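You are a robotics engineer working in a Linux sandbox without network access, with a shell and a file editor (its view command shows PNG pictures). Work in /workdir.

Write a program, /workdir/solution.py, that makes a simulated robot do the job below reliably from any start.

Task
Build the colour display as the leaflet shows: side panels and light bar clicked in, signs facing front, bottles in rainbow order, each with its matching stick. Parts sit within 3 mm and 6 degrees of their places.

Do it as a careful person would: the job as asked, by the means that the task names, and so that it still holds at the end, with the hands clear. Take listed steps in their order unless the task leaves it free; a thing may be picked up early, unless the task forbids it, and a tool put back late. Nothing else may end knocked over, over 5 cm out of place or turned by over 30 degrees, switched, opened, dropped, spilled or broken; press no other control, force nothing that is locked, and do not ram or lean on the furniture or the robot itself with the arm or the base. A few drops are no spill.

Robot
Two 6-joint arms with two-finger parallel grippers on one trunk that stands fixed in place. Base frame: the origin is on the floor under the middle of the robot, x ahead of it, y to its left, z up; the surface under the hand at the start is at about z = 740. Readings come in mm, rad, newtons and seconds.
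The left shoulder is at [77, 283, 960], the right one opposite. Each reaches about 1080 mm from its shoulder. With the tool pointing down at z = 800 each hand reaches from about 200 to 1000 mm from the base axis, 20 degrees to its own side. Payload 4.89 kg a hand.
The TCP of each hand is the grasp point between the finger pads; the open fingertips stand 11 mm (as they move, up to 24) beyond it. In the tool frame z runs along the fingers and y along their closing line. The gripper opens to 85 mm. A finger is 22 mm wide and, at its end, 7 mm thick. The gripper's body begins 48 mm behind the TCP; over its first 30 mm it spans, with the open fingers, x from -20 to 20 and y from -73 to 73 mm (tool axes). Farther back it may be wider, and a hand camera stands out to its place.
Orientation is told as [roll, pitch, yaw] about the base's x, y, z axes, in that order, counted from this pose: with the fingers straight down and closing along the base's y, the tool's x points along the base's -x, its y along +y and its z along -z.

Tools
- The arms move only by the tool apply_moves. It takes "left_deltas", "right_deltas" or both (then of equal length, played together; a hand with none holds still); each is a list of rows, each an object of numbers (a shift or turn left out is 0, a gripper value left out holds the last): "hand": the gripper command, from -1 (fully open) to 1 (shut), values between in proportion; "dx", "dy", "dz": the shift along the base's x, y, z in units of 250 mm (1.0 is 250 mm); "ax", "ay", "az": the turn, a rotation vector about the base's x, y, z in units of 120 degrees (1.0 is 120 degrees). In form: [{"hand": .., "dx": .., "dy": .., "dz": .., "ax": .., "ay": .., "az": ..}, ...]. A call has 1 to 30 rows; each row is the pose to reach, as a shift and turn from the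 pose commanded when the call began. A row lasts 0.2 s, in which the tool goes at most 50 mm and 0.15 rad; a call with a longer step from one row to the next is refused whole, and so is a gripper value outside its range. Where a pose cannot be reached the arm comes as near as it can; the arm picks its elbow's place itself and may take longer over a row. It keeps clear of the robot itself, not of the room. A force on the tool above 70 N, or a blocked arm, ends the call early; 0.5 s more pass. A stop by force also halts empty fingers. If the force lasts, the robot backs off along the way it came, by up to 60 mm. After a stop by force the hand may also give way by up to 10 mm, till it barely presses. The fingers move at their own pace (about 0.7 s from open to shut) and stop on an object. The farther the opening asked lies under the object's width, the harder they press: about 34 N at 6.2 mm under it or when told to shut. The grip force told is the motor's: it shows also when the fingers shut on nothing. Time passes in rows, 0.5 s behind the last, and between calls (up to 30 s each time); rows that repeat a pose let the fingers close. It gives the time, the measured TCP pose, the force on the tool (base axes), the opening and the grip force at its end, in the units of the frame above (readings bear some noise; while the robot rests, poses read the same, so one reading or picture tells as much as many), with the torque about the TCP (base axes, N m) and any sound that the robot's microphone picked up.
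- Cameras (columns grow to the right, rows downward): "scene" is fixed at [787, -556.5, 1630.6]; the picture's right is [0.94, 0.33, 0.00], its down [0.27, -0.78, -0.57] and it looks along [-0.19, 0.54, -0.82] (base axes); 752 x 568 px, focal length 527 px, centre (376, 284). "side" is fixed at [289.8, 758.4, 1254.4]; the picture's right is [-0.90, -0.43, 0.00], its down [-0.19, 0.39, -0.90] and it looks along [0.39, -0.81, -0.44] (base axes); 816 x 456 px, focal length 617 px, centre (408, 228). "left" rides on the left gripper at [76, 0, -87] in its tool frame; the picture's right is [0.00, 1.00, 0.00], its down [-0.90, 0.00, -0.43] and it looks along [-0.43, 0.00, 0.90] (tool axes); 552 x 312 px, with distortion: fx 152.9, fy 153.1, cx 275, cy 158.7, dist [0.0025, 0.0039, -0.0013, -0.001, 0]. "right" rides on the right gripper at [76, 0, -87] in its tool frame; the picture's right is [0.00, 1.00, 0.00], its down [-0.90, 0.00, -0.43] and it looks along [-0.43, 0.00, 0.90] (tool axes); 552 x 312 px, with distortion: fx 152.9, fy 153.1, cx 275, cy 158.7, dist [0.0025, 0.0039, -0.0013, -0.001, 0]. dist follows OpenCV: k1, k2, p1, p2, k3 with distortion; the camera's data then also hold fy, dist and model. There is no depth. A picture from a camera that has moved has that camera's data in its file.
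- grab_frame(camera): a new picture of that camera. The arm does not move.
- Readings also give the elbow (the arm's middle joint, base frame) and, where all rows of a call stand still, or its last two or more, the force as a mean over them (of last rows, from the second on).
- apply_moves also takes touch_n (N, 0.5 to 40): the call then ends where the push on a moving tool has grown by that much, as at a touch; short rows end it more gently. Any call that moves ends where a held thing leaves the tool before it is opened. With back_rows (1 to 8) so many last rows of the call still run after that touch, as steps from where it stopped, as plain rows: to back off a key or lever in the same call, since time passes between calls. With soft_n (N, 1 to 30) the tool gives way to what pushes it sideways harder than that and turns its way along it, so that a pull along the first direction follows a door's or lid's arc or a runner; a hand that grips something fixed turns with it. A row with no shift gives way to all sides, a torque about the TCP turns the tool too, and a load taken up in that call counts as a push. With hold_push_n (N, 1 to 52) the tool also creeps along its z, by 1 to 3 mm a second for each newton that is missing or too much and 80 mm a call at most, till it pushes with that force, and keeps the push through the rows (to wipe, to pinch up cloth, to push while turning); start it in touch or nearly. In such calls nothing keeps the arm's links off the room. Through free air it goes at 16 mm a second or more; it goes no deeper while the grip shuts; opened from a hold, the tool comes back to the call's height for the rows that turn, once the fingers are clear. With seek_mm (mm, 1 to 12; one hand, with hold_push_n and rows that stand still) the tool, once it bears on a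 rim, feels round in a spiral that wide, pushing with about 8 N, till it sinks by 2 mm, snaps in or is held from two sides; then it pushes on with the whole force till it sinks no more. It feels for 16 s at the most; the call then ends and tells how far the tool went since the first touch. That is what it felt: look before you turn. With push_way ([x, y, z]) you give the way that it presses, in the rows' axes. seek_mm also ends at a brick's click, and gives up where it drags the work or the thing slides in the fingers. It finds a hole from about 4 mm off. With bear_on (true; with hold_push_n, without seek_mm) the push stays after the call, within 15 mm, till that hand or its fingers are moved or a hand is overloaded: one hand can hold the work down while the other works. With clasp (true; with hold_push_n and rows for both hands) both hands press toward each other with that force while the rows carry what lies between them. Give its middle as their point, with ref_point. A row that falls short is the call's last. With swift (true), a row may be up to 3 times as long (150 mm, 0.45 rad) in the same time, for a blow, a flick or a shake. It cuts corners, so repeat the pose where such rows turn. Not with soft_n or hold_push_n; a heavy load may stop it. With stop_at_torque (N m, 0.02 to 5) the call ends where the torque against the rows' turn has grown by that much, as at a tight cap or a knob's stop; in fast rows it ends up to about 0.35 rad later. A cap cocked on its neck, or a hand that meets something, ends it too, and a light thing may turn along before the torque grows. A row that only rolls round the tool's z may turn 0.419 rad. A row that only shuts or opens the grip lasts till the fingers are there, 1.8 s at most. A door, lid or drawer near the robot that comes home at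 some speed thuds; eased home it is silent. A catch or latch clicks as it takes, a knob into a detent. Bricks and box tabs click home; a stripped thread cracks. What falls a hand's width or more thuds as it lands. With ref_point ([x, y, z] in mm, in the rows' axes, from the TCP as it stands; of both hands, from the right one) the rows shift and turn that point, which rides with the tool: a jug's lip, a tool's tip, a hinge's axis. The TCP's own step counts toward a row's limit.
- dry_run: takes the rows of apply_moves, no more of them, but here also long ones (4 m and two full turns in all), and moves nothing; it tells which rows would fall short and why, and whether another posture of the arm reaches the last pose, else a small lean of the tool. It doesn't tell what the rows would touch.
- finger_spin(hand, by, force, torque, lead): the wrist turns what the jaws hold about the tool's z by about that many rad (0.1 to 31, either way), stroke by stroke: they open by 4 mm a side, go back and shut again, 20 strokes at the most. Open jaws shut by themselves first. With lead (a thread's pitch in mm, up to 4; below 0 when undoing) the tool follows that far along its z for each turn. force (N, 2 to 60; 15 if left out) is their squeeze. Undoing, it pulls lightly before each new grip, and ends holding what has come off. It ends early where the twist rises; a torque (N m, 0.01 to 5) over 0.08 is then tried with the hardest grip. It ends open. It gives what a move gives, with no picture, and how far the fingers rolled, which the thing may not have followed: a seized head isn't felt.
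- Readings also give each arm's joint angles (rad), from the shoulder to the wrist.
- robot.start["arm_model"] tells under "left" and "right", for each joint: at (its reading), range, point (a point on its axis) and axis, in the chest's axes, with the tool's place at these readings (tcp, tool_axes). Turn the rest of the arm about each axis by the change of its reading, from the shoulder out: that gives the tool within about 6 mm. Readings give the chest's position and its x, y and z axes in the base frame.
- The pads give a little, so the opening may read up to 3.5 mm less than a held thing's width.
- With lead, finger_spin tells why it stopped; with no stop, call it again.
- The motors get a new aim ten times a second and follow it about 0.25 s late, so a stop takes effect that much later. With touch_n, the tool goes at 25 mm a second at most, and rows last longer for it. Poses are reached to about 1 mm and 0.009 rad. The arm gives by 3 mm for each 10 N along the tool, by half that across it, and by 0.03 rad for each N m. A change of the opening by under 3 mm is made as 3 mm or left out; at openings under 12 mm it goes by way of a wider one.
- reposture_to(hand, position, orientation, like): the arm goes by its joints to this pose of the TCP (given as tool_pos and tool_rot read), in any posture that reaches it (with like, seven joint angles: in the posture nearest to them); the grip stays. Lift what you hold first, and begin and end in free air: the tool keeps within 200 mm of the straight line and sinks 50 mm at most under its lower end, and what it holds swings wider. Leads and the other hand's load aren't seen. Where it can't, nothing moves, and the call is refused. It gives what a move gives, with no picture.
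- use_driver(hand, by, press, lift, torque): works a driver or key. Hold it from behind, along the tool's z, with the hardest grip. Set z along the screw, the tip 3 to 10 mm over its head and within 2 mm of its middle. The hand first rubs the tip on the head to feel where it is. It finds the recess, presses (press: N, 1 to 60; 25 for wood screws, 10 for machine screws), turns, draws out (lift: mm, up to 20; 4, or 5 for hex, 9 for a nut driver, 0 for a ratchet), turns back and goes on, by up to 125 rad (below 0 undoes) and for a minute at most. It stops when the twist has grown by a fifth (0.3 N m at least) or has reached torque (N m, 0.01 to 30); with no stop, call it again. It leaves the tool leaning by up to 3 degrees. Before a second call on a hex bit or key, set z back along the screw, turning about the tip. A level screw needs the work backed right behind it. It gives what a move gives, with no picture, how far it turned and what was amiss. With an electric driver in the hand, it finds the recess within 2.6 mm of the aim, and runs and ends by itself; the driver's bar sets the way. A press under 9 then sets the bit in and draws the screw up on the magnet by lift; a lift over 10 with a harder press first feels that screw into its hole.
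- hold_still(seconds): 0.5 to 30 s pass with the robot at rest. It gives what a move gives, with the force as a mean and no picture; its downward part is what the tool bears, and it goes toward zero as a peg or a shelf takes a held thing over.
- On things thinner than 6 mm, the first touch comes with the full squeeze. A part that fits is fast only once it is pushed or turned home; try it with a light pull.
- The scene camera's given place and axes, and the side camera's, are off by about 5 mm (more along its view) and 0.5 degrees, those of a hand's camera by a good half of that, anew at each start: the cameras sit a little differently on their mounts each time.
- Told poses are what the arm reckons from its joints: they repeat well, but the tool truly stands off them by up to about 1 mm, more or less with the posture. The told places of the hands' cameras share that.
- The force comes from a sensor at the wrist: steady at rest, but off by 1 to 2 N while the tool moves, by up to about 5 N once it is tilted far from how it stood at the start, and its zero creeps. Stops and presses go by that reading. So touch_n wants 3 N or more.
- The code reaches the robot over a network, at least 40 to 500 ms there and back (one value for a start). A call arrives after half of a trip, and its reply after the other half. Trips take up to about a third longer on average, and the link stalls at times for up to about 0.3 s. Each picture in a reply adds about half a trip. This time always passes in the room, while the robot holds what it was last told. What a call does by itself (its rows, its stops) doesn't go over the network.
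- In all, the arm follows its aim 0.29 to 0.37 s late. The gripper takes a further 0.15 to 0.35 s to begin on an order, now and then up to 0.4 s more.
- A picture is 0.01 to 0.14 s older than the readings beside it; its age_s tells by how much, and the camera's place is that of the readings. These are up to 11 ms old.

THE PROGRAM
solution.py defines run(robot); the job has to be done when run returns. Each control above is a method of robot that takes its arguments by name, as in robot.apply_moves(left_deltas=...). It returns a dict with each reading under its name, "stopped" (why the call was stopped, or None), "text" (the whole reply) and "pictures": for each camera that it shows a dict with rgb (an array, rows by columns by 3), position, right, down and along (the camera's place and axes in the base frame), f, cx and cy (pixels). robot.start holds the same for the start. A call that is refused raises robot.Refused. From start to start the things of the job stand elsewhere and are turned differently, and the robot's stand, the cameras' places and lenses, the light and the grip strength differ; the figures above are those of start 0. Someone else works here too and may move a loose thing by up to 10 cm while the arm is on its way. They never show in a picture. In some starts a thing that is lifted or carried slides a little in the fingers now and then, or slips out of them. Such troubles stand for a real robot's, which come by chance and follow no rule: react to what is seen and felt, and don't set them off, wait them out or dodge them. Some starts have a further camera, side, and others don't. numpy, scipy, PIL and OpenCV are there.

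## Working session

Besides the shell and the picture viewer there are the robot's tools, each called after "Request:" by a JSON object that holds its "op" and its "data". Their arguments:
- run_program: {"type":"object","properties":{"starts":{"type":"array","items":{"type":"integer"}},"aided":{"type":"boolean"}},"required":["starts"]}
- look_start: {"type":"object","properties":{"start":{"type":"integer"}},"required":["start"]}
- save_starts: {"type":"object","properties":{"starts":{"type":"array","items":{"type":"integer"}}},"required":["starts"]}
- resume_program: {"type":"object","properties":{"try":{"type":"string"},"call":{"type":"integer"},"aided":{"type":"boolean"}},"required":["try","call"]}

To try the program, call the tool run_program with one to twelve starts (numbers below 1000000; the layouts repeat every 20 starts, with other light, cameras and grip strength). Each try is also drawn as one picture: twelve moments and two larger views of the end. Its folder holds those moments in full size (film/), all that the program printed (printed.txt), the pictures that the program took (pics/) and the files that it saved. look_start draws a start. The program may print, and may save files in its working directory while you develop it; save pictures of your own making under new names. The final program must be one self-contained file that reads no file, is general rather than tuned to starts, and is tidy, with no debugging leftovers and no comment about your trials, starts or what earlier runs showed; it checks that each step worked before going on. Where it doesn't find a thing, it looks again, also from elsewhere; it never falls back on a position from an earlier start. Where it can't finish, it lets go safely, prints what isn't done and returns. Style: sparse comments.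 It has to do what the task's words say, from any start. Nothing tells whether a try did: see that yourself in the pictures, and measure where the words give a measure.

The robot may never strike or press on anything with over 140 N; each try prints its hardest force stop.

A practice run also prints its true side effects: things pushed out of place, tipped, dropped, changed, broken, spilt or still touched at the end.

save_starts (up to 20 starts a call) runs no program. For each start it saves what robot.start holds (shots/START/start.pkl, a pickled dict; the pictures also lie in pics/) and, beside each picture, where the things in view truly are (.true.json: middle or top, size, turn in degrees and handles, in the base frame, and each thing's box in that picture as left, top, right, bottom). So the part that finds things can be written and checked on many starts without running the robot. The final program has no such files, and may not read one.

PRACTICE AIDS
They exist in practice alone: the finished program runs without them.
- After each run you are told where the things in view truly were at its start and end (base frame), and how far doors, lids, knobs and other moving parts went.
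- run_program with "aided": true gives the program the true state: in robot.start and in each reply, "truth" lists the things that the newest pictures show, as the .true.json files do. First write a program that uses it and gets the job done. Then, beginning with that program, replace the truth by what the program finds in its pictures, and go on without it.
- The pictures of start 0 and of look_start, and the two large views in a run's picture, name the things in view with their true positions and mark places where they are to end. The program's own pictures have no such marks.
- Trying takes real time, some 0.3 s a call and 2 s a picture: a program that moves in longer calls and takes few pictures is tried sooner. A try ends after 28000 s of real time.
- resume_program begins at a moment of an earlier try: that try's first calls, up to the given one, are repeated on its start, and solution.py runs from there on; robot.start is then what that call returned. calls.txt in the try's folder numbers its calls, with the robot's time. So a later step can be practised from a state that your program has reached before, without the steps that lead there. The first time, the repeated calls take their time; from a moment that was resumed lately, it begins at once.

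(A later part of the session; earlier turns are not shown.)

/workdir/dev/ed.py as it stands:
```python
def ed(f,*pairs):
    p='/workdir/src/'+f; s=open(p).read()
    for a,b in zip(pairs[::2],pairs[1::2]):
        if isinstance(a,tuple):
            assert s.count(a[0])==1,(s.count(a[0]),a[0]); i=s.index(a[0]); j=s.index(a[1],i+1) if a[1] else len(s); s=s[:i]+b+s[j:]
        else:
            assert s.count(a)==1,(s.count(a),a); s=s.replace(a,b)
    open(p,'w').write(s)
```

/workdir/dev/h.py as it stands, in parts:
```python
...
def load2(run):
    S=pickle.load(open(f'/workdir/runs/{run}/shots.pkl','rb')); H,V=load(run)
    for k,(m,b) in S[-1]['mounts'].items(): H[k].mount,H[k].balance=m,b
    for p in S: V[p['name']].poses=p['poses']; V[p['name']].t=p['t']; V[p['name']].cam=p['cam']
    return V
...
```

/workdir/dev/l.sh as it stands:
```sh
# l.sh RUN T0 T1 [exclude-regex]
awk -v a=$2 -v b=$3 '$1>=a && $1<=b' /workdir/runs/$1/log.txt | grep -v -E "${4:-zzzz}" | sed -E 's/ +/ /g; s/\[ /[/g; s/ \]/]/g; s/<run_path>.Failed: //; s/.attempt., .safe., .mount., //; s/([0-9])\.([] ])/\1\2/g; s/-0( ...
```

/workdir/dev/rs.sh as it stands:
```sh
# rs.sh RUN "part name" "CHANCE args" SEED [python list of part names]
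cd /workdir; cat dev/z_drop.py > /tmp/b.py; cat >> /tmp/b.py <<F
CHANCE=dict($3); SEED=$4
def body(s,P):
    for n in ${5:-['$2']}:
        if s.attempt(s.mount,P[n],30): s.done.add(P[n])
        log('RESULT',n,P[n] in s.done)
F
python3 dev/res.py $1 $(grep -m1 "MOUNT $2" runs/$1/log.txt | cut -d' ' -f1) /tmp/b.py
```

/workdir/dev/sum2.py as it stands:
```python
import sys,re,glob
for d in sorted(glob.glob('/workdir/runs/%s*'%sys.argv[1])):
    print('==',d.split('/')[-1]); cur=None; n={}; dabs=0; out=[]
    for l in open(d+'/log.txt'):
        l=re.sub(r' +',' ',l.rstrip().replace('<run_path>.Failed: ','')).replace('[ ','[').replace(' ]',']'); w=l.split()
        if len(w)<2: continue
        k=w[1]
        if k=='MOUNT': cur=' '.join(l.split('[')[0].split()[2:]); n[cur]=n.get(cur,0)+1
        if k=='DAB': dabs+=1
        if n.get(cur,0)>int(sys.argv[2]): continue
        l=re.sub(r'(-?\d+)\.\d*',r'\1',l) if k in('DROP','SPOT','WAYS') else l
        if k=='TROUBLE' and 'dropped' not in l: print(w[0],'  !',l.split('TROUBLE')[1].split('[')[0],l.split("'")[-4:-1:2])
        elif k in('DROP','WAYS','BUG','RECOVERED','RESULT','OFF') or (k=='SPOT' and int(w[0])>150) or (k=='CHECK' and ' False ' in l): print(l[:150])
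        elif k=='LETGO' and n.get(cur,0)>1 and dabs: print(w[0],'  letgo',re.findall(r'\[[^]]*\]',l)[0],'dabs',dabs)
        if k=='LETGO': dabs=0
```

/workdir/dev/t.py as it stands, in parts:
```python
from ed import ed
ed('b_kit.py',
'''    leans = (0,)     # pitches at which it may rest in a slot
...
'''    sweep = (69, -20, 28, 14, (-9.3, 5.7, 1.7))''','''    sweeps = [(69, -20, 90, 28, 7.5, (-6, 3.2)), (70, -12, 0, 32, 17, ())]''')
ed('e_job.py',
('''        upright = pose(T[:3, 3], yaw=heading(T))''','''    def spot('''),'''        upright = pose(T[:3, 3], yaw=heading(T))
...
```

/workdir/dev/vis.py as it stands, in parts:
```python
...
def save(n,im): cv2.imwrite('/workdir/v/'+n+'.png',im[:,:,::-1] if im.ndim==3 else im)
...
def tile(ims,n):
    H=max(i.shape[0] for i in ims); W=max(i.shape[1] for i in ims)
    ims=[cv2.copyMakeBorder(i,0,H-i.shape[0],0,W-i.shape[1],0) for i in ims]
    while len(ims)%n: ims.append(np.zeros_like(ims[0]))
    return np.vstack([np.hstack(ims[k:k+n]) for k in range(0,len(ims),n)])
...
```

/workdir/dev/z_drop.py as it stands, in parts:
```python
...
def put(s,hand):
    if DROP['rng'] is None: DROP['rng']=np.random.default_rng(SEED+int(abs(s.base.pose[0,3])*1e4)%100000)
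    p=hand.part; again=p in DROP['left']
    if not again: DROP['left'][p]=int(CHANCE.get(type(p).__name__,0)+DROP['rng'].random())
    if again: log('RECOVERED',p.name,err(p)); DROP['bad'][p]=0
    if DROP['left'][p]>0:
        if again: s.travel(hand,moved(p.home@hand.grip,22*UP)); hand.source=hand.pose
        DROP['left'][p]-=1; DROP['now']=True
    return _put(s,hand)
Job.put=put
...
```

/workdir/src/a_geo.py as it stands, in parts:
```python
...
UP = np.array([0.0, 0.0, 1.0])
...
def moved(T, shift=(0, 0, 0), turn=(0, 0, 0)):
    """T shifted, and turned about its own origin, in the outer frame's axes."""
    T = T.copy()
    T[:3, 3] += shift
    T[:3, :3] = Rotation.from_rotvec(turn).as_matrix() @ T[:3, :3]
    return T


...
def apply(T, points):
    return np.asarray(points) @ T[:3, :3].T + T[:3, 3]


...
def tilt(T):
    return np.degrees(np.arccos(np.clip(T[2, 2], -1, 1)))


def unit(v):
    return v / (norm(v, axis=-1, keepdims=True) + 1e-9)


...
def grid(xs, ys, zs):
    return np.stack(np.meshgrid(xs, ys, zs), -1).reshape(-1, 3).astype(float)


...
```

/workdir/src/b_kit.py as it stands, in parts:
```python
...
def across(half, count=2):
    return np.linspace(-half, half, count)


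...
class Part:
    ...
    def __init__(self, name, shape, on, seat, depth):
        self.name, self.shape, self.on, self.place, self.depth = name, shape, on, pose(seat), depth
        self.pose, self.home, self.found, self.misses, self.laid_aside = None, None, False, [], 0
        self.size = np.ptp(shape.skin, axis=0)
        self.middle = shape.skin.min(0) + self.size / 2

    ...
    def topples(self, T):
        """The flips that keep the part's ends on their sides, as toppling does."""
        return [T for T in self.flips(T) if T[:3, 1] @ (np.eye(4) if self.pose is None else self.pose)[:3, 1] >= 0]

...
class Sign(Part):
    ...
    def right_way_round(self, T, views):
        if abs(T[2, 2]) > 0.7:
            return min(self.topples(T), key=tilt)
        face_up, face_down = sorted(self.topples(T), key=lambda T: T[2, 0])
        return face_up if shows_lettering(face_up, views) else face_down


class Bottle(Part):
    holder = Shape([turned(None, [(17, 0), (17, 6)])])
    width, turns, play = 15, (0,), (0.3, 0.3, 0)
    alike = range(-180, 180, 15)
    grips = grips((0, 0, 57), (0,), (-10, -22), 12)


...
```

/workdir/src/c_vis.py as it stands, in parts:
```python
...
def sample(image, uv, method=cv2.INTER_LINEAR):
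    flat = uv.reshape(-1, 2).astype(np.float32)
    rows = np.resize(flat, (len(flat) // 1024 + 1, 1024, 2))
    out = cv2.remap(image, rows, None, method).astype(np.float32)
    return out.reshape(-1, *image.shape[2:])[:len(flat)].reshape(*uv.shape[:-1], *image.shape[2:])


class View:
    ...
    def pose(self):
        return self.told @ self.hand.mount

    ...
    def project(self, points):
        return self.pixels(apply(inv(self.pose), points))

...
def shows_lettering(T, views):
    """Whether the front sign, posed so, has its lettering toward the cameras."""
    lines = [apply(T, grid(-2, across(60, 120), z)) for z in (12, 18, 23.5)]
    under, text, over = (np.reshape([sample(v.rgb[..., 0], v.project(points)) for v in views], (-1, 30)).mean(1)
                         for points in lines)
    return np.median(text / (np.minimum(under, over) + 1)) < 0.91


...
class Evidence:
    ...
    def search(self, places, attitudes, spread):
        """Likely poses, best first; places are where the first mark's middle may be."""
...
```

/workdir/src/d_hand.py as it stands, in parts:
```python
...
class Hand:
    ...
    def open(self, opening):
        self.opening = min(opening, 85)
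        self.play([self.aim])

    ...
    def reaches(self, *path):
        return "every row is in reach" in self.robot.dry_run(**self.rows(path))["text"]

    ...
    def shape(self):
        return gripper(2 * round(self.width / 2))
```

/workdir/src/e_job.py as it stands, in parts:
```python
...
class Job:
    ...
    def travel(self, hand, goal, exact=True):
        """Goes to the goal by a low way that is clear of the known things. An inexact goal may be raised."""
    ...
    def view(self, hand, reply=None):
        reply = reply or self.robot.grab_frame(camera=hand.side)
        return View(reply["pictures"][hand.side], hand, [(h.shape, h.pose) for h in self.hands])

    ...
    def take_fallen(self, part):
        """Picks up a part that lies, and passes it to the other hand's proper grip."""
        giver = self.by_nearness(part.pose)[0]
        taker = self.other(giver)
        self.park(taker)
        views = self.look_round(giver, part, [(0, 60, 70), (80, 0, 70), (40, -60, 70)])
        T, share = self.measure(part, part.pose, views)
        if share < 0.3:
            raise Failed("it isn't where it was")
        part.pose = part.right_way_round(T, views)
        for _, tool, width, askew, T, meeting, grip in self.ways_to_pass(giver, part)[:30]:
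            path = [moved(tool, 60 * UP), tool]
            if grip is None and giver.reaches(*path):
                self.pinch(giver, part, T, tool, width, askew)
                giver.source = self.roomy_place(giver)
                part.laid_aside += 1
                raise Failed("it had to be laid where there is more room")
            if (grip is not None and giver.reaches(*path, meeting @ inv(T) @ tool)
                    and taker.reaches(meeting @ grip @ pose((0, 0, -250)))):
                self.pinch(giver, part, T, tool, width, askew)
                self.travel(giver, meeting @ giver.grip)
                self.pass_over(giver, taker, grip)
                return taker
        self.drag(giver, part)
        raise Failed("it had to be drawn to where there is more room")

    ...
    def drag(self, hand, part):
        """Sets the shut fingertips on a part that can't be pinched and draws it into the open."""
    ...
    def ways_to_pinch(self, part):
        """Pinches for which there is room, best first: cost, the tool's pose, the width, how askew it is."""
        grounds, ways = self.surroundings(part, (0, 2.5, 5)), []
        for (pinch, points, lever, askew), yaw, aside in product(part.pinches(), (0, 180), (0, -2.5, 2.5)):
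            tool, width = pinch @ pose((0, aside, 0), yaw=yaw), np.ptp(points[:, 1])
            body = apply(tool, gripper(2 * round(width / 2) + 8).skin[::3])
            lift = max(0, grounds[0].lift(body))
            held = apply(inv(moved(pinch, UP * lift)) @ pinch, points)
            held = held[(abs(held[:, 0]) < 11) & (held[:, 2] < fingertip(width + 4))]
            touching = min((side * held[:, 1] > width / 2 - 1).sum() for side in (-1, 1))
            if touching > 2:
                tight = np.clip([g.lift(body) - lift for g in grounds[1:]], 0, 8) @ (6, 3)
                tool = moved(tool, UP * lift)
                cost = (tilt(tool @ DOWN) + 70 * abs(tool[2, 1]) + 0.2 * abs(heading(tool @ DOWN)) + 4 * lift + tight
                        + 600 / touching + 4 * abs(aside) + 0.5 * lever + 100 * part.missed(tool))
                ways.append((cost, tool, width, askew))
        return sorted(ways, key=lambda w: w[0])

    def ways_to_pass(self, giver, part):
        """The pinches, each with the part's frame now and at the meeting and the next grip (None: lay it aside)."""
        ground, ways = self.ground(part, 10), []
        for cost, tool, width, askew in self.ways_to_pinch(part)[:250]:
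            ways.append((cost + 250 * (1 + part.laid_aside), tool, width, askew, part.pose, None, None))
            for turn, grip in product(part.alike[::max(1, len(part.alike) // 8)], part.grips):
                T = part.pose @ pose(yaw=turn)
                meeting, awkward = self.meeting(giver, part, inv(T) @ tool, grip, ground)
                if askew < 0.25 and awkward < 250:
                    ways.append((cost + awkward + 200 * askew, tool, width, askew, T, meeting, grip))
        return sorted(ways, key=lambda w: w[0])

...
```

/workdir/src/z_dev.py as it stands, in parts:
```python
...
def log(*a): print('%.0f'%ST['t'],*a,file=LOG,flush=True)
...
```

```bash
cd /workdir; python3 dev/sum2.py 028 99 | cut -c1-150 | tail -n +71; grep MOVED runs/028_start35/log.txt | head -20; bash dev/l.sh 028_start35 1950 2100 "search" | tail -50
```

```text
1874 SPOT front sign True [31 -303 -3 -1 0 1]
1893 RECOVERED front sign
1900 DROP front sign [-11 -82 32 0 -6 -0]
1913 SPOT front sign False [-11 -83 33 0 -6 -0]
1962 SPOT front sign True [-93 -41 1 -0 -0 0]
1986 RECOVERED front sign
1992 DROP front sign [26 -277 31 -0 -4 -0]
2005 SPOT front sign True [96 -276 5 -0 -0 0]
2025 RECOVERED front sign
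2031 DROP front sign [-39 -99 31 -0 -5 0]
2044 SPOT front sign True [-68 -159 16 -1 0 1]
2064 RECOVERED front sign
2072   letgo [0.1 0.1 2.8 0.2 -6.1 0.] dabs 1
2076 RESULT front sign True
1600   MOVED yellow tester bottle [-3.  0.  0.] -92.0 0
1600   MOVED yellow tester stick [-2.  0.  0.] -91.0 3
1600   MOVED blue tester bottle [-3.  0.  0.] -73.0 0
1600   MOVED purple tester bottle [-3.  0.  0.] -78.0 0
1600   MOVED pink tester bottle [-3.  0.  0.] -94.0 0
1600   MOVED green tester stick [1. 1. 0.] -90.0 6
1600   MOVED blue tester stick [1. 1. 0.] -90.0 6
1600   MOVED purple tester stick [-1.  0.  0.] -90.0 3
1600   MOVED pink tester stick [0. 0. 0.] -90.0 6
1892   MOVED red tester stick [ 1.  0. -1.] -91.0 6
1892   MOVED orange tester stick [ 2.  0. -1.] -91.0 6
1892   MOVED purple tester stick [2. 0. 0.] -90.0 6
2044 fit measure gold [143, 144, 145] [0.2 0 -0.2 -1.1 0 -0.1] 0.56
2044 fit measure gold [143, 144, 145] [-1.6 6.9 -0.2 -1.6 3.5 -0.4] 0.53
2044 fit measure gold [143, 144, 145] [0.8 -0.6 0.3 -1.1 0 0.3] 0.58
2044 fit measure gold [143, 144, 145] [-0.3 0 -0.2 -0.9 0.8 -0.1] 0.54
2044 fit measure gold [143, 144, 145] [0.2 -0.5 0.2 -1.1 0 0.1] 0.56
2044 fit measure gold [143, 144, 145] [-0.1 -0.1 -0.4 -0.8 0.3 -0.1] 0.53
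2044 fit measure gold [143, 144, 145] [0.1 -0.4 0.2 -1.1 0 0.1] 0.56
2044 fit measure gold [143, 144, 145] [-0.1 0.3 0.4 0.8 0.3 0.1] 0.53
2044 fit measure gold [143, 144, 145] [-0.1 0.1 -0.2 1.1 0 -0.1] 0.56
2044 fit measure gold [143, 144, 145] [0.1 -0.3 0.4 -0.8 -0.3 0.1] 0.53
2044 fit measure gold [143, 144, 145] [0.1 -0.1 -0.2 -1.1 0 -0.1] 0.56
2044 fit measure gold [143, 144, 145] [0.1 0.1 -0.4 0.8 -0.4 -0.1] 0.54
2044 fit measure gold [143, 144, 145] [-0.1 0.4 0.2 1.1 0 0.1] 0.56
2044 fit measure gold [143, 144, 145] [-2.2 -4.6 -9.5 1.1 8.7 0.9] 0.50
2044 fit measure gold [143, 144, 145] [-0.1 -1.3 -1.6 3.3 -0.8 -0.6] 0.51
2044 fit measure gold [143, 144, 145] [-3.4 4.2 1.2 -1.4 0.7 0.3] 0.52
2044 fit measure gold [143, 144, 145] [-0.3 2.6 -2.3 -0.8 -2.1 0] 0.59
2044 fit measure gold [143, 144, 145] [0.2 -0.1 -0.8 -1.1 0 -0.2] 0.57
2044 fit measure gold [143, 144, 145] [1.4 3 2.3 0.8 -2.1 0] 0.59
2044 fit measure gold [143, 144, 145] [-0.2 0.5 0.8 1.1 0 0.2] 0.57
2044 fit measure gold [143, 144, 145] [-1.4 -3 2.3 -0.8 2.1 0] 0.59
2044 fit measure gold [143, 144, 145] [0.2 -0.5 0.8 -1.1 0 0.2] 0.57
2044 fit measure gold [143, 144, 145] [0.3 -2.6 -2.3 0.8 2.1 0] 0.59
2044 fit measure gold [143, 144, 145] [-0.2 0.1 -0.8 1.1 0 -0.2] 0.57
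2044 fit measure gold [143, 144, 145] [-0.3 -1.9 -1.9 0.8 0.2 1.1] 0.55
2044 fit measure gold [143, 144, 145] [-0.1 0.6 -0.2 1.1 -0.1 0.1] 0.57
2044 fit measure gold [143, 144, 145] [-0.6 -4 -1 0.8 -0.1 0.7] 0.54
2044 fit measure gold [143, 144, 145] [0.3 0 -0.1 0.9 -0.7 -0.1] 0.55
2044 fit measure gold [143, 144, 145] [-0.1 0.5 0.1 1.1 -0.1 0.1] 0.57
2044 fit measure gold [143, 144, 145] [0 -0.5 0.1 -0.9 -0.7 0.1] 0.55
2044 fit measure gold [143, 144, 145] [0.2 0 -0.1 -1.1 0 -0.2] 0.56
2044 fit measure gold [143, 144, 145] [0 0.5 0.2 0.9 0.7 0.1] 0.55
2044 fit measure gold [143, 144, 145] [-0.1 0 -0.1 1.1 0 -0.2] 0.56
2044 fit measure gold [143, 144, 145] [-0.3 0.1 -0.1 -0.9 0.7 -0.1] 0.55
2044 fit measure gold [143, 144, 145] [0.1 -0.6 0.1 -1.1 0 0.2] 0.57
2044 SPOT front sign True [-68.6 -159.4 16.8 -1.1 0.1 1.3] 
2057 fit follow_board white [146, 147] [-0.3 -0.1 0 0 0 -0.2] 0.95
2057 fit measure gold [146, 147] [-0.1 1 0.2 -0.8 0.9 -0.5] 0.79
2057 fit measure gold [146, 147] [0.1 0 -1.2 -0.3 -0.1 0] 0.68
2062 GRIP right front sign 4.0 [-67.9 -158.5 16.9 -1.9 1 0.9] [-0.2 -0.4 45.5 -1 -1.9 90] 
2064 RECOVERED front sign 
2067 fit follow_board white [148] [0 0 0 0 0 0] 0.00
2067 fit follow_board white [148] [0 0 0 0 0 0] 0.00
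2072 DAB front sign [0 0] [0.1 0.1 2.8 0.2 -6.1 0] [1.5 -0.3 -0.6] 
2072 LETGO front sign [0.1 0.1 2.8 0.2 -6.1 0] [1.5 -0.3 -0.6] 
2076 fit check gold [149] [0.2 0 0 -0.1 0.1 0.1] 0.54
2076 CHECK front sign True [0.2 0 0 -0.1 0.1 0.1] 
2076 RESULT front sign True
2076 END {'red stick': 6, 'orange stick': 6, 'yellow stick': 4, 'green stick': 6, 'blue stick': 6, 'purple stick': 6, 'pink stick': 6}
2076 CPU 157.991390651
```

```bash
cd /workdir; for r in 023_start35 023_start36 023_start5 023_start30; do grep -A3 "GRIP.*front sign" runs/$r/log.txt | grep follow_board | head -1; done; bash dev/l.sh 028_start35 1128 1152 "search"; bash dev/l.sh 028_start35 1170 1192 "search";  bash dev/l.sh 028_start35 1478 1500 "search"; bash dev/l.sh 028_start35 1580 1604 "search"; grep -E " (114[5-9]|1150|118[6-9]|1190)\.[0-9] s" runs/028_start35/calls.txt | cut -c1-200
```

```text
930     fit follow_board white [119] [ 0.  0.  0. -0.  0. -0.] 0.00
840     fit follow_board white [116] [ 0.  0. -0.  0.  0. -0.] 0.00
1148     fit follow_board white [136] [ 0. -0.  0. -0.  0.  0.] 0.00
916     fit follow_board white [120] [ 0.2 -0.   0.   0.   0.  -0. ] 0.50
1136 fit measure gold [26, 27, 28] [1.6 -0.2 0.8 0.1 -4.4 -0.2] 0.75
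1136 fit measure gold [26, 27, 28] [-0.6 0.3 0.1 0 0.4 0.2] 0.76
1136 WAYS right [30 -274.7 2.1 -28.4 -89.5 25.6] 264 144 w28 a0.0 [667 -235 773 0 0 87] [558 -19 880 45 0 0] [517 19 889 -45 0 0]
1146 STOP right [0.7 -0.3 1.2] [-0.18 -0.7 14.73]
1150 TROUBLE the fingers didn't get it ['mount', 'take', 'take_fallen', 'pinch', 'close_on']
1152 MOUNT front sign [30 -274.7 2.1 -28.4 -89.5 25.6]
1152 SEEK front sign
1175 fit measure gold [32, 33, 34] [1.1 -0.3 0.1 0.1 -5.7 -0.1] 0.77
1175 fit measure gold [32, 33, 34] [-0.2 0.6 0.1 0 0.3 0.4] 0.72
1175 WAYS right [29.4 -275.7 1.1 -0.2 -83.5 -2.6] 100 204 w28 a0.0 [666 -240 776 7 -15 85] [558 -16 834 45 0 0] [517 16 846 -44 11 11]
1185 STOP right [1.5 0.1 1] [0.8 -1.51 6.57]
1190 TROUBLE the fingers didn't get it ['mount', 'take', 'take_fallen', 'pinch', 'close_on']
1192 MOUNT front sign [29.4 -275.7 1.1 -0.2 -83.5 -2.6]
1192 SEEK front sign
1480 fit measure gold [71, 72, 73] [2 0.5 0.5 -0.1 -1.4 0] 0.54
1480 fit measure gold [71, 72, 73] [-0.4 0.3 -0.2 -0.1 0.4 -0.5] 0.52
1480 WAYS right [-6.5 -249.2 1.3 -129.7 89.3 -128.7] 322 131 w28 a0.0 [654 -189 773 0 15 -89] [505 -13 866 45 0 0] [570 13 885 -44 -11 -11]
1490 STOP right [0.9 0.3 1] [0.27 -1.03 5.18]
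1492 GRIP right front sign 28.0 [-6.5 -249.2 1.3 -129.7 89.3 -128.7] [-24.8 60.3 14.2 90 0.2 -74.6] 
1498 SAYS right stopped in row 7 (right hand): the held thing left the tool; the commanded pose is now the measured one
1498 TROUBLE it left the fingers ['mount', 'take', 'take_fallen', 'travel', 'follow', 'follow', 'play', 'read']
1500 MOUNT front sign [-90.7 -235.2 29.9 43.3 86.1 53.8]
1500 SEEK front sign
1583 fit measure gold [87, 88, 89] [-0.3 0 0.4 0 4.6 0.2] 0.68
1583 fit measure gold [87, 88, 89] [-0.1 0.5 0 0 0.3 -0.2] 0.59
1583 WAYS right [-54.4 -245.4 2.2 180 85.3 -179.6] 99 173 w28 a0.0 [608 -168 773 -5 0 -90] [499 -19 962 45 0 0] [576 19 969 -45 0 0]
1597 STOP right [0.1 -0.5 1.6] [0.56 0.11 5.09]
1600 MOVED yellow tester bottle [-3 0 0] -92.0 0
1600 MOVED yellow tester stick [-2 0 0] -91.0 3
1600 MOVED blue tester bottle [-3 0 0] -73.0 0
1600 MOVED purple tester bottle [-3 0 0] -78.0 0
1600 MOVED pink tester bottle [-3 0 0] -94.0 0
1600 MOVED green tester stick [1 1 0] -90.0 6
1600 MOVED blue tester stick [1 1 0] -90.0 6
1600 MOVED purple tester stick [-1 0 0] -90.0 3
1600 MOVED pink tester stick [0 0 0] -90.0 6
1602 TROUBLE the fingers didn't get it ['mount', 'take', 'take_fallen', 'pinch', 'close_on']
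1604 MOUNT front sign [-54.4 -245.4 2.2 180 85.3 -179.6]
1604 SEEK front sign
647 1145.6 s apply_moves
648 1146.6 s apply_moves
649 1148.1 s apply_moves
650 1149.9 s apply_moves
669 1186.4 s apply_moves
670 1188.0 s apply_moves
671 1189.6 s apply_moves
672 1190.9 s apply_moves
```

```bash
cd /workdir; cat > /tmp/e.py <<'E'
import sys; sys.path.insert(0,'/workdir/dev')
from ed import ed
ed('e_job.py','@ (6, 3)','@ (10, 5)',
'''            ways.append((cost + 250 * (1 + part.laid_aside), tool, width, askew, part.pose, None, None))
''','''            if (askew < 0.25) == (part.shunts % 2 == 0):
                ways.append((cost + 250 * (1 + part.shunts), tool, width, askew, part.pose, None, None))
''','part.laid_aside += 1','part.shunts += 1',
'''        self.drag(giver, part)
''','''        part.shunts += 1
        self.drag(giver, part)
''')
ed('b_kit.py','self.laid_aside','self.shunts',
('        if abs(T[2, 2]) > 0.7:','\n\nclass Bottle'),
'''        if abs(T[2, 2]) > 0.7 and (self.pose is None or tilt(self.pose) < 45):
            return min(self.topples(T), key=tilt)

        def squareness(T, view):
            return -unit(apply(inv(T), view.pose[:3, 3]))[0]

        averted, facing = sorted(self.topples(T), key=lambda T: max(squareness(T, view) for view in views))
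        views = sorted(views, key=lambda view: squareness(facing, view))[-2:]
        return facing if shows_lettering(facing, views) else averted
''')
E
python3 /tmp/e.py; cd dev; cat > t1.py <<'E'
from h import *
V=load2('028_start35'); p=PARTS['front sign']
import re
ims=[]
for l in open('../runs/028_start35/log.txt'):
    m=re.search(r'fit measure gold \[([\d, ]+)\]',l)
    if m: grp=eval(m[1]+',')
    if ('SPOT' in l and 'True' in l and len(grp)==3) or 'WAYS right' in l or ('GRIP right' in l and ' 4.0 ' in l):
        T=V[grp[-1]+1].poses['front sign'] if 'SPOT' in l else V[grp[-1]].poses['front sign']; views=[V[i] for i in grp]
        sq=lambda T,v:-unit(apply(inv(T), v.pose[:3, 3]))[0]
        p.pose=T; av,F=sorted(p.topples(T),key=lambda T:max(sq(T,v) for v in views)); views=sorted(views,key=lambda v:sq(F,v))[-2:]
        lines = [apply(F, grid(-2, across(60, 120), z)) for z in (12, 18, 23.5)]
        under, text, over = (np.reshape([sample(v.rgb[..., 0], v.project(points)) for v in views], (-1, 30)).mean(1) for points in lines)
        r=np.median(text / (np.minimum(under, over) + 1))
        P=np.stack(np.meshgrid([-2],np.arange(95,-95,-.7),np.arange(32,-4,-.7),indexing='ij'),-1)[0].transpose(1,0,2)
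        im=np.vstack([sample(v.rgb,v.project(apply(F,P))) for v in views]).clip(0,255).astype(np.uint8)
        im=np.vstack([np.zeros((16,im.shape[1],3),np.uint8),im]); cv2.putText(im,'%s %s t%.0f r%.2f'%(*l.split()[:2],tilt(F),r),(2,12),0,.45,(255,255,255)); ims.append(im)
save('a',tile(ims,5))
E
python3 t1.py
```

```text
(no output)
```

View /workdir/v/a.png

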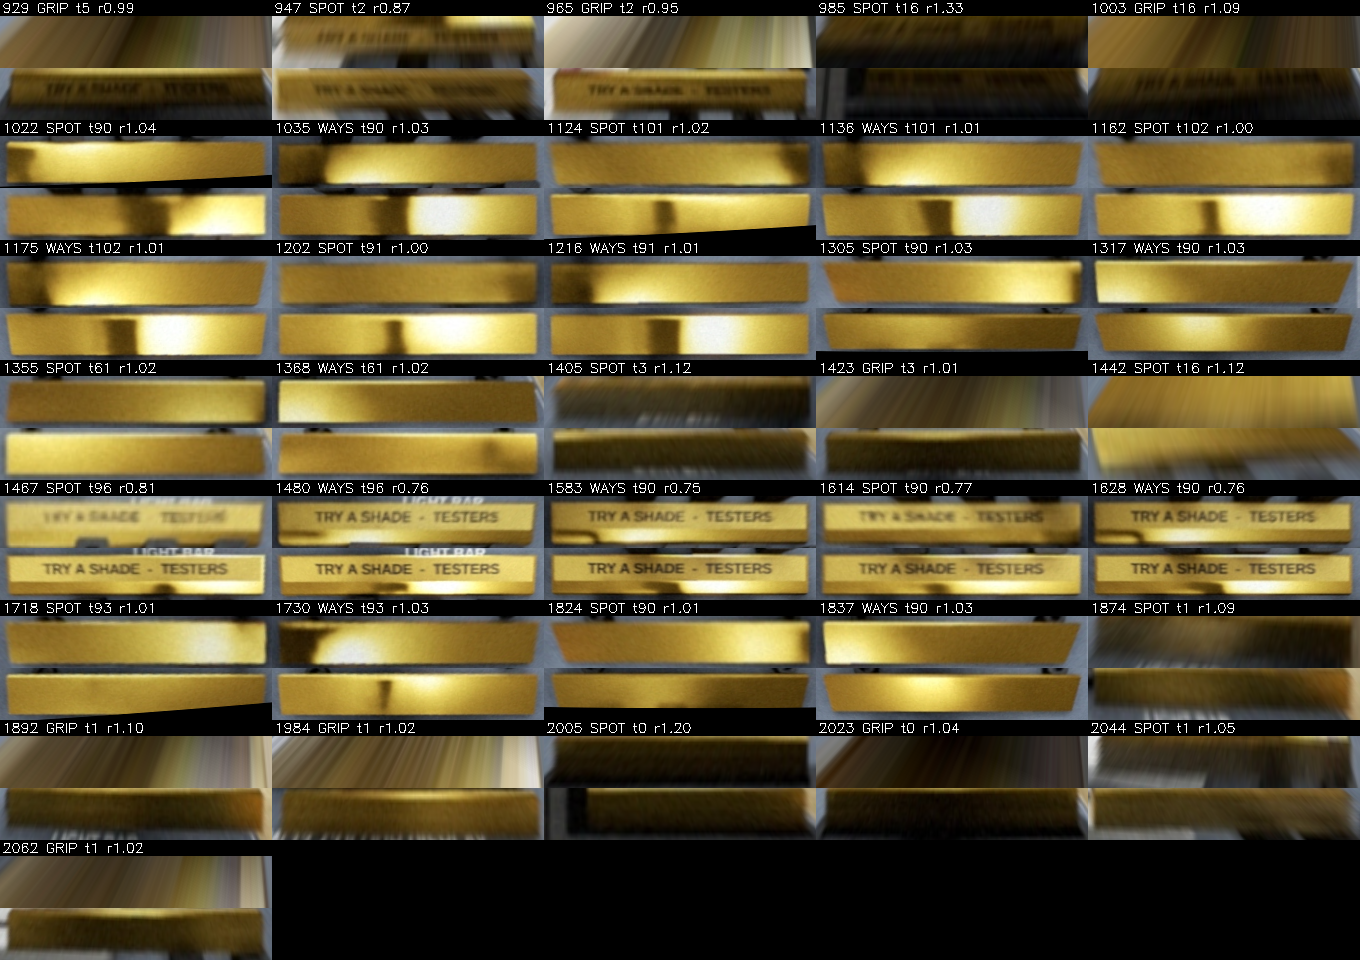

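```bash
cd /workdir; cat > /tmp/e.py <<'E'
import sys; sys.path.insert(0,'/workdir/dev')
from ed import ed
ed('b_kit.py',
('        if abs(T[2, 2]) > 0.7 and','\n\nclass Bottle'),
'''        if abs(T[2, 2]) > 0.7:
            upright, on_its_head = sorted(self.topples(T), key=tilt)
            return upright if self.pose is None or tilt(self.pose) < 90 else on_its_head
        face_up, face_down = sorted(self.topples(T), key=lambda T: T[2, 0])
        return face_up if shows_lettering(face_up, views) else face_down
''')
ed('../dev/z_drop.py',"        if again: s.travel(hand,moved(p.home@hand.grip,22*UP)); hand.source=hand.pose\n",
"""        if again:
            G=moved(p.home@hand.grip,22*UP)
            if not hand.reaches(moved(G,60*UP),G): G=moved(G,(-60,-.3*G[1,3],25))
            s.travel(hand,G,exact=False); hand.source=hand.pose
""")
E
python3 /tmp/e.py; grep MOUNT runs/023_start35/log.txt | cut -c1-30; bash dev/rs.sh 023_start35 "red stick" Stick=3 1 "['red stick','orange stick','yellow stick']"
```

```text
92 MOUNT right side panel [104
152 MOUNT left side panel [105
184 MOUNT light bar [  44.4 -2
227 MOUNT shelf [131.7   0.3  
258 MOUNT header sign [ 148.2 
291 MOUNT red bottle [  8.9 21
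324 MOUNT orange bottle [-55.5
353 MOUNT yellow bottle [  9.6
381 MOUNT red stick [ -66.7 -3
415 MOUNT orange stick [ -17.8
444 MOUNT yellow stick [ -67.9
575 MOUNT green bottle [-56.7 
608 MOUNT blue bottle [  9.8 3
636 MOUNT purple bottle [-55. 
663 MOUNT pink bottle [-55.1 2
691 MOUNT green stick [ -66.4 
725 MOUNT blue stick [ -17.8 -
753 MOUNT purple stick [ -17.1
781 MOUNT pink stick [ -67.8 -
909 MOUNT front sign [  93.8 -
1650 solution.py
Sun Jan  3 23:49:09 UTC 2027
shot 55 t 389.9 call ['209', '389.9', 's', 'grab_frame']
```

Request:
{"op": "resume_program", "data": {"try": "023_start35", "call": 209, "aided": true}}

```text
start 35: the program ran to its end; ended at 1482 s after 488 calls; force stops 1, the hardest at 110 N; side effects: none; picture: runs/029_start35/film.png
truly, at the start (base frame, mm): upper display shelf middle [779.0, 0.0, 756.0], turned -90.0 degrees; header sign middle [795.0, -278.0, 809.0], turned -90.0 degrees; red tester bottle middle [657.0, 210.0, 784.0], turned -115.0 degrees; orange tester bottle middle [592.0, 290.0, 784.0], turned -78.0 degrees; yellow tester bottle middle [657.0, 265.0, 784.0], turned -91.0 degrees; red tester stick middle [580.0, -333.0, 788.0], turned -90.0 degrees; orange tester stick middle [630.0, -264.0, 788.0], turned -90.0 degrees; yellow tester stick middle [580.0, -195.0, 788.0], turned -90.0 degrees; green tester bottle middle [592.0, 345.0, 784.0], turned -104.0 degrees; blue tester bottle middle [657.0, 320.0, 784.0], turned -67.0 degrees; purple tester bottle middle [592.0, 185.0, 784.0], turned -80.0 degrees; pink tester bottle middle [592.0, 235.0, 784.0], turned -93.0 degrees; green tester stick middle [580.0, -287.0, 788.0], turned -90.0 degrees; blue tester stick middle [630.0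, -218.0, 788.0], turned -90.0 degrees; purple tester stick middle [630.0, -310.0, 788.0], turned -90.0 degrees; pink tester stick middle [580.0, -241.0, 788.0], turned -90.0 degrees
truly, at the end (base frame, mm): upper display shelf middle [688.0, 0.0, 830.0], turned -90.0 degrees; header sign middle [707.0, 0.0, 885.0], turned -90.0 degrees; red tester bottle middle [679.0, 82.0, 863.0], turned -117.0 degrees; orange tester bottle middle [679.0, 12.0, 863.0], turned -78.0 degrees; yellow tester bottle middle [691.0, -79.0, 850.0], turned 6.0 degrees; red tester stick middle [683.0, 48.0, 867.0], turned -90.0 degrees; orange tester stick middle [670.0, -84.0, 767.0], turned 178.0 degrees; yellow tester stick middle [477.0, -71.0, 742.0], turned 81.0 degrees; green tester bottle middle [592.0, 345.0, 784.0], turned -104.0 degrees; blue tester bottle middle [657.0, 320.0, 784.0], turned -67.0 degrees; purple tester bottle middle [592.0, 185.0, 784.0], turned -80.0 degrees; pink tester bottle middle [592.0, 235.0, 784.0], turned -93.0 degrees; green tester stick middle [581.0, -287.0, 788.0], turned -90.0 degrees; blue tester stick middle [631.0, -218.0, 788.0], turned -90.0 degrees; purple tester stick middle [631.0, -310.0, 788.0], turned -90.0 degrees; pink tester stick middle [581.0, -241.0, 788.0], turned -90.0 degrees
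red stick: dropped
orange stick: dropped
orange stick: it had to be drawn to where there is more room
orange stick: the arm was stopped on its way
orange stick: it lies where the fingers can't get at it
yellow stick: dropped
yellow stick: it isn't to be seen
Not done: orange stick, yellow stick, green bottle, blue bottle, purple bottle, pink bottle, green stick, blue stick, purple stick, pink stick, front sign
```

```bash
cd /workdir; python3 dev/sum2.py 029 99 | cut -c1-150 | head -90; grep MOVED runs/029*/log.txt | head -20
```

```text
== 029_start35
407 DROP red stick [-78 -195 47 0 0 0]
418 SPOT red stick True [-157 -220 -5 -12 -82 -129] ERR [1 -0 1] tilt 80/82
430 WAYS right [-157 -220 -6 -41 -79 -99] 405 72 w8 a0 [506 -210 767 7 0 39] [538 -24 825 -0 -46 90] [538 24 854 0 -46 -90]
488 RECOVERED red stick ERR [-0.7 -0.1 0.6] tilt 2/1.9
496 DROP red stick [-81 -261 62 -0 0 0]
514 SPOT red stick True [-111 -315 3 140 -79 167] ERR [0 -0 1] tilt 97/98
525 WAYS right [-111 -315 3 123 -73 -174] 571 90 w8 a0 [517 -299 769 14 -15 -54] [538 -24 825 -0 47 -90] [538 24 854 -0 -47 -90]
582 RECOVERED red stick ERR [-1.3 -0.8 1.1] tilt 1/0.9
591 DROP red stick [-54 -160 69 -0 0 0]
608 SPOT red stick True [-81 -177 11 -149 73 5] ERR [0 0 -0] tilt 103/104
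620 WAYS right [-81 -177 12 -151 73 3] 410 65 w8 a0 [548 -172 775 8 0 -25] [538 -30 831 0 47 -90] [538 30 848 0 47 90]
680 RECOVERED red stick ERR [-0.8 0.2 0.6] tilt 1/2.6
689   letgo [-0.1 -0.5 0.7 -0.2 -0.1 -0.2] dabs 1
693 RESULT red stick True
716 DROP orange stick [17 -93 83 0 -0 -0]
727 SPOT orange stick True [-103 -43 1 158 -90 111] ERR [0 0 0] tilt 90/90
739 WAYS right [-103 -43 4 175 -89 94] 502 68 w8 a0 [544 -24 774 -0 0 90] [538 -26 825 -0 -50 90] [538 26 853 0 -50 -90]
795 RECOVERED orange stick ERR [-0.5 -0.7 1.1] tilt 1/2.6
803 DROP orange stick [-15 -117 81 0 0 -0]
821 SPOT orange stick True [-23 -177 16 168 -89 122] ERR [0 0 1] tilt 86/90
832 WAYS right [-23 -177 16 -159 -89 91] 209 250 w8 a0 [626 -175 788 -0 15 -68] [539 -34 823 0 58 -90] [536 34 856 0 -58 -90]
888 RECOVERED orange stick ERR [1.6 -0.3 0.4] tilt 1/1.9
895 DROP orange stick [-7 -94 93 -0 0 0]
913 SPOT orange stick True [26 9 1 59 -64 12] ERR [10 47 -6] tilt 90/77
931 WAYS left [27 10 1 64 -65 6] 0
950 WAYS drag [-29 -95 0] False [-25 -129 40 0 -40 0] [-1 1 4]
952   !  it had to be drawn to where there is more room  ['take', 'take_fallen']
963 SPOT orange stick True [37 -63 -55 -3 7 161] ERR [5 18 -34] tilt 90/8
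987   !  the arm was stopped on its way  ['follow', 'follow']
1002 SPOT orange stick True [43 -113 -6 -11 -71 -57] ERR [4 2 -11] tilt 90/71
1014 WAYS right [43 -113 -6 -11 -71 -57] 0
1032 WAYS drag [-69 11 0] False [-59 -53 41 -0 -40 -0] [4 0 5]
1033   !  it had to be drawn to where there is more room  ['take', 'take_fallen']
1045 SPOT orange stick True [34 2 0 51 -70 26] ERR [6 48 -8] tilt 90/78
1063 WAYS left [33 4 5 93 -76 -9] 0
1063   !  it lies where the fingers can't get at it  ['take_fallen', 'drag']
1063 RESULT orange stick False
1088 DROP yellow stick [1 -122 83 -0 0 -0]
1100 SPOT yellow stick True [8 -206 1 5 -74 -84] ERR [1 -0 1] tilt 75/74
1111 WAYS right [8 -206 2 3 -75 -83] 54 158 w8 a0 [651 -182 777 1 0 -80] [538 -19 826 0 43 -90] [538 19 852 0 -43 -90]
1168 RECOVERED yellow stick ERR [0.7 -0.7 -0.4] tilt 0/1.8
1175 DROP yellow stick [1 -122 124 -0 -0 -0]
1190 SPOT yellow stick False [0 -122 124 -0 -0 -0] ERR [172 -51 170] tilt 88/0
1241 SPOT yellow stick False [0 -122 124 -0 -0 -0] ERR [172 -51 170] tilt 88/0
1241   !  it isn't to be seen  ['mount', 'seek']
1266 SPOT yellow stick False [0 -122 124 -0 -0 -0] ERR [172 -51 170] tilt 88/0
1315 SPOT yellow stick False [0 -122 124 -0 -0 -0] ERR [172 -51 170] tilt 88/0
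1315   !  it isn't to be seen  ['mount', 'seek']
1341 SPOT yellow stick False [0 -122 124 -0 -0 -0] ERR [172 -51 170] tilt 88/0
1391 SPOT yellow stick False [0 -122 124 -0 -0 -0] ERR [172 -51 170] tilt 88/0
1391   !  it isn't to be seen  ['mount', 'seek']
1418 SPOT yellow stick False [0 -122 124 -0 -0 -0] ERR [172 -51 170] tilt 88/0
1467 SPOT yellow stick False [0 -122 124 -0 -0 -0] ERR [172 -51 170] tilt 88/0
1467   !  it isn't to be seen  ['mount', 'seek']
1482 RESULT yellow stick False
407   MOVED red tester stick [-62. 137. -59.] 128.0 80
496   MOVED red tester stick [-71.  48. -77.] -141.0 97
591   MOVED red tester stick [-50. 172. -73.] 65.0 103
716   MOVED orange tester stick [-87. 260. -57.] 179.0 90
803   MOVED orange tester stick [-23. 123. -58.] 21.0 86
846   MOVED orange tester stick [3. 2. 0.] 21.0 86
895   MOVED orange tester stick [ 24. 188. -58.] 172.0 90
942   MOVED orange tester stick [16. -1.  0.] -169.0 90
949   MOVED orange tester stick [ 2. -5.  0.] -168.0 90
987   MOVED yellow tester bottle [ 11. -17.  -6.] 2.0 67
987   MOVED red tester stick [-5.  0. -1.] -90.0 8
989   MOVED yellow tester bottle [-1. -3. -6.] 4.0 84
989   MOVED red tester stick [8. 0. 0.] -90.0 6
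1032   MOVED orange tester stick [-3. -1. -2.] 178.0 90
1088   MOVED yellow tester stick [ 67.  26. -47.] -170.0 75
1175   MOVED yellow tester stick [-103.  124.  -84.] 81.0 88
```

```bash
cd /workdir/dev; cat > t1.py <<'E'
from h import *
V=load2('029_start35')
ims=[]
for k,v in V.items():
    if 896<v.t<932 or 1176<v.t<1191 or 1034<v.t<1046:
        im=v.rgb[::-1,::-1].copy(); cv2.putText(im,'%d t%d'%(k,v.t),(2,14),0,.5,(255,255,0)); ims.append(im)
save('a',tile(ims,3))
E
python3 t1.py; cd ..; bash dev/l.sh 029_start35 896 932 "fit measure"; bash dev/l.sh 029_start35 1176 1242 "fit measure"
```

```text
897 MOUNT orange stick [-7.3 -94.3 93.7 0 0.2 0.1]
897 SEEK orange stick
913 fit follow_board white [61, 62, 63] [0.6 -0.2 0 0 0 -0.1] 0.99
913 search [([658.0, -59.0, 749.0, -0.0, -0.0, -0.0], 0.45), ([636.0, -90.0, 749.0, -0.0, -0.0, -0.0], 0.23), ([871.0, 4.0, 749.0, -0.0, -0.0, -0.0], 0.06)]
913 search [([678.0, -62.0, 751.0, 3.0, -20.0, -13.0], 0.66), ([655.0, 4.0, 804.0, 83.0, 20.0, -1.0], 0.57), ([676.0, 8.0, 754.0, 55.0, -69.0, 17.0], 0.54)]
913 SPOT orange stick True [26.6 9 1 59.1 -64.2 12.3] ERR [10.2 47.5 -6.8] tilt 90/77.1
931 WAYS left [27.3 10.1 1.9 64.9 -65.5 6] 0
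1180 SAYS left stops so far: 1, the hardest at 110 N
1184 SAYS right stops so far: 1, the hardest at 110 N
1188 SAYS right stops so far: 1, the hardest at 110 N
1190 SAYS right stops so far: 1, the hardest at 110 N
1190 fit follow_board white [97, 98, 99] [0.5 0.2 0 0 0 -0.1] 0.99
1190 search [([706.0, -41.0, 749.0, 0.0, -0.0, -0.0], 0.29), ([695.0, -67.0, 749.0, 0.0, -0.0, -0.0], 0.27), ([702.0, -58.0, 749.0, 0.0, -0.0, -0.0], 0.26)]
1190 search [([661.0, -131.0, 866.0, 105.0, -75.0, 140.0], 0.7), ([658.0, -121.0, 838.0, -72.0, 78.0, -14.0], 0.63), ([761.0, -68.0, 836.0, 94.0, 16.0, -96.0], 0.58)]
1190 SPOT yellow stick False [0.8 -122.5 124.1 -0.2 0 -0.2] ERR [172.6 -51.9 170.9] tilt 88/0.2
1199 SAYS right stops so far: 1, the hardest at 110 N
1205 SAYS left stops so far: 1, the hardest at 110 N
1210 SAYS left stops so far: 1, the hardest at 110 N
1213 SAYS left stops so far: 1, the hardest at 110 N
1216 SAYS left stops so far: 1, the hardest at 110 N
1219 SAYS left stops so far: 1, the hardest at 110 N
1222 SAYS left stops so far: 1, the hardest at 110 N
1227 SAYS right stops so far: 1, the hardest at 110 N
1232 SAYS right stops so far: 1, the hardest at 110 N
1235 SAYS right stops so far: 1, the hardest at 110 N
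1238 SAYS right stops so far: 1, the hardest at 110 N
1241 SAYS right stops so far: 1, the hardest at 110 N
1241 search [([696.0, -67.0, 749.0, 0.0, -0.0, -0.0], 0.14), ([718.0, -34.0, 749.0, 0.0, -0.0, -0.0], 0.09), ([722.0, -60.0, 749.0, 0.0, -0.0, -0.0], 0.09)]
1241 search [([678.0, -86.0, 794.0, 10.0, -9.0, 173.0], 0.5), ([679.0, -88.0, 792.0, -6.0, -13.0, -95.0], 0.48), ([680.0, -96.0, 795.0, -14.0, -14.0, -65.0], 0.47)]
1241 SPOT yellow stick False [0.8 -122.5 124.1 -0.2 0 -0.2] ERR [172.6 -51.9 170.9] tilt 88/0.2
1241 TROUBLE it isn't to be seen ['mount', 'seek']
```

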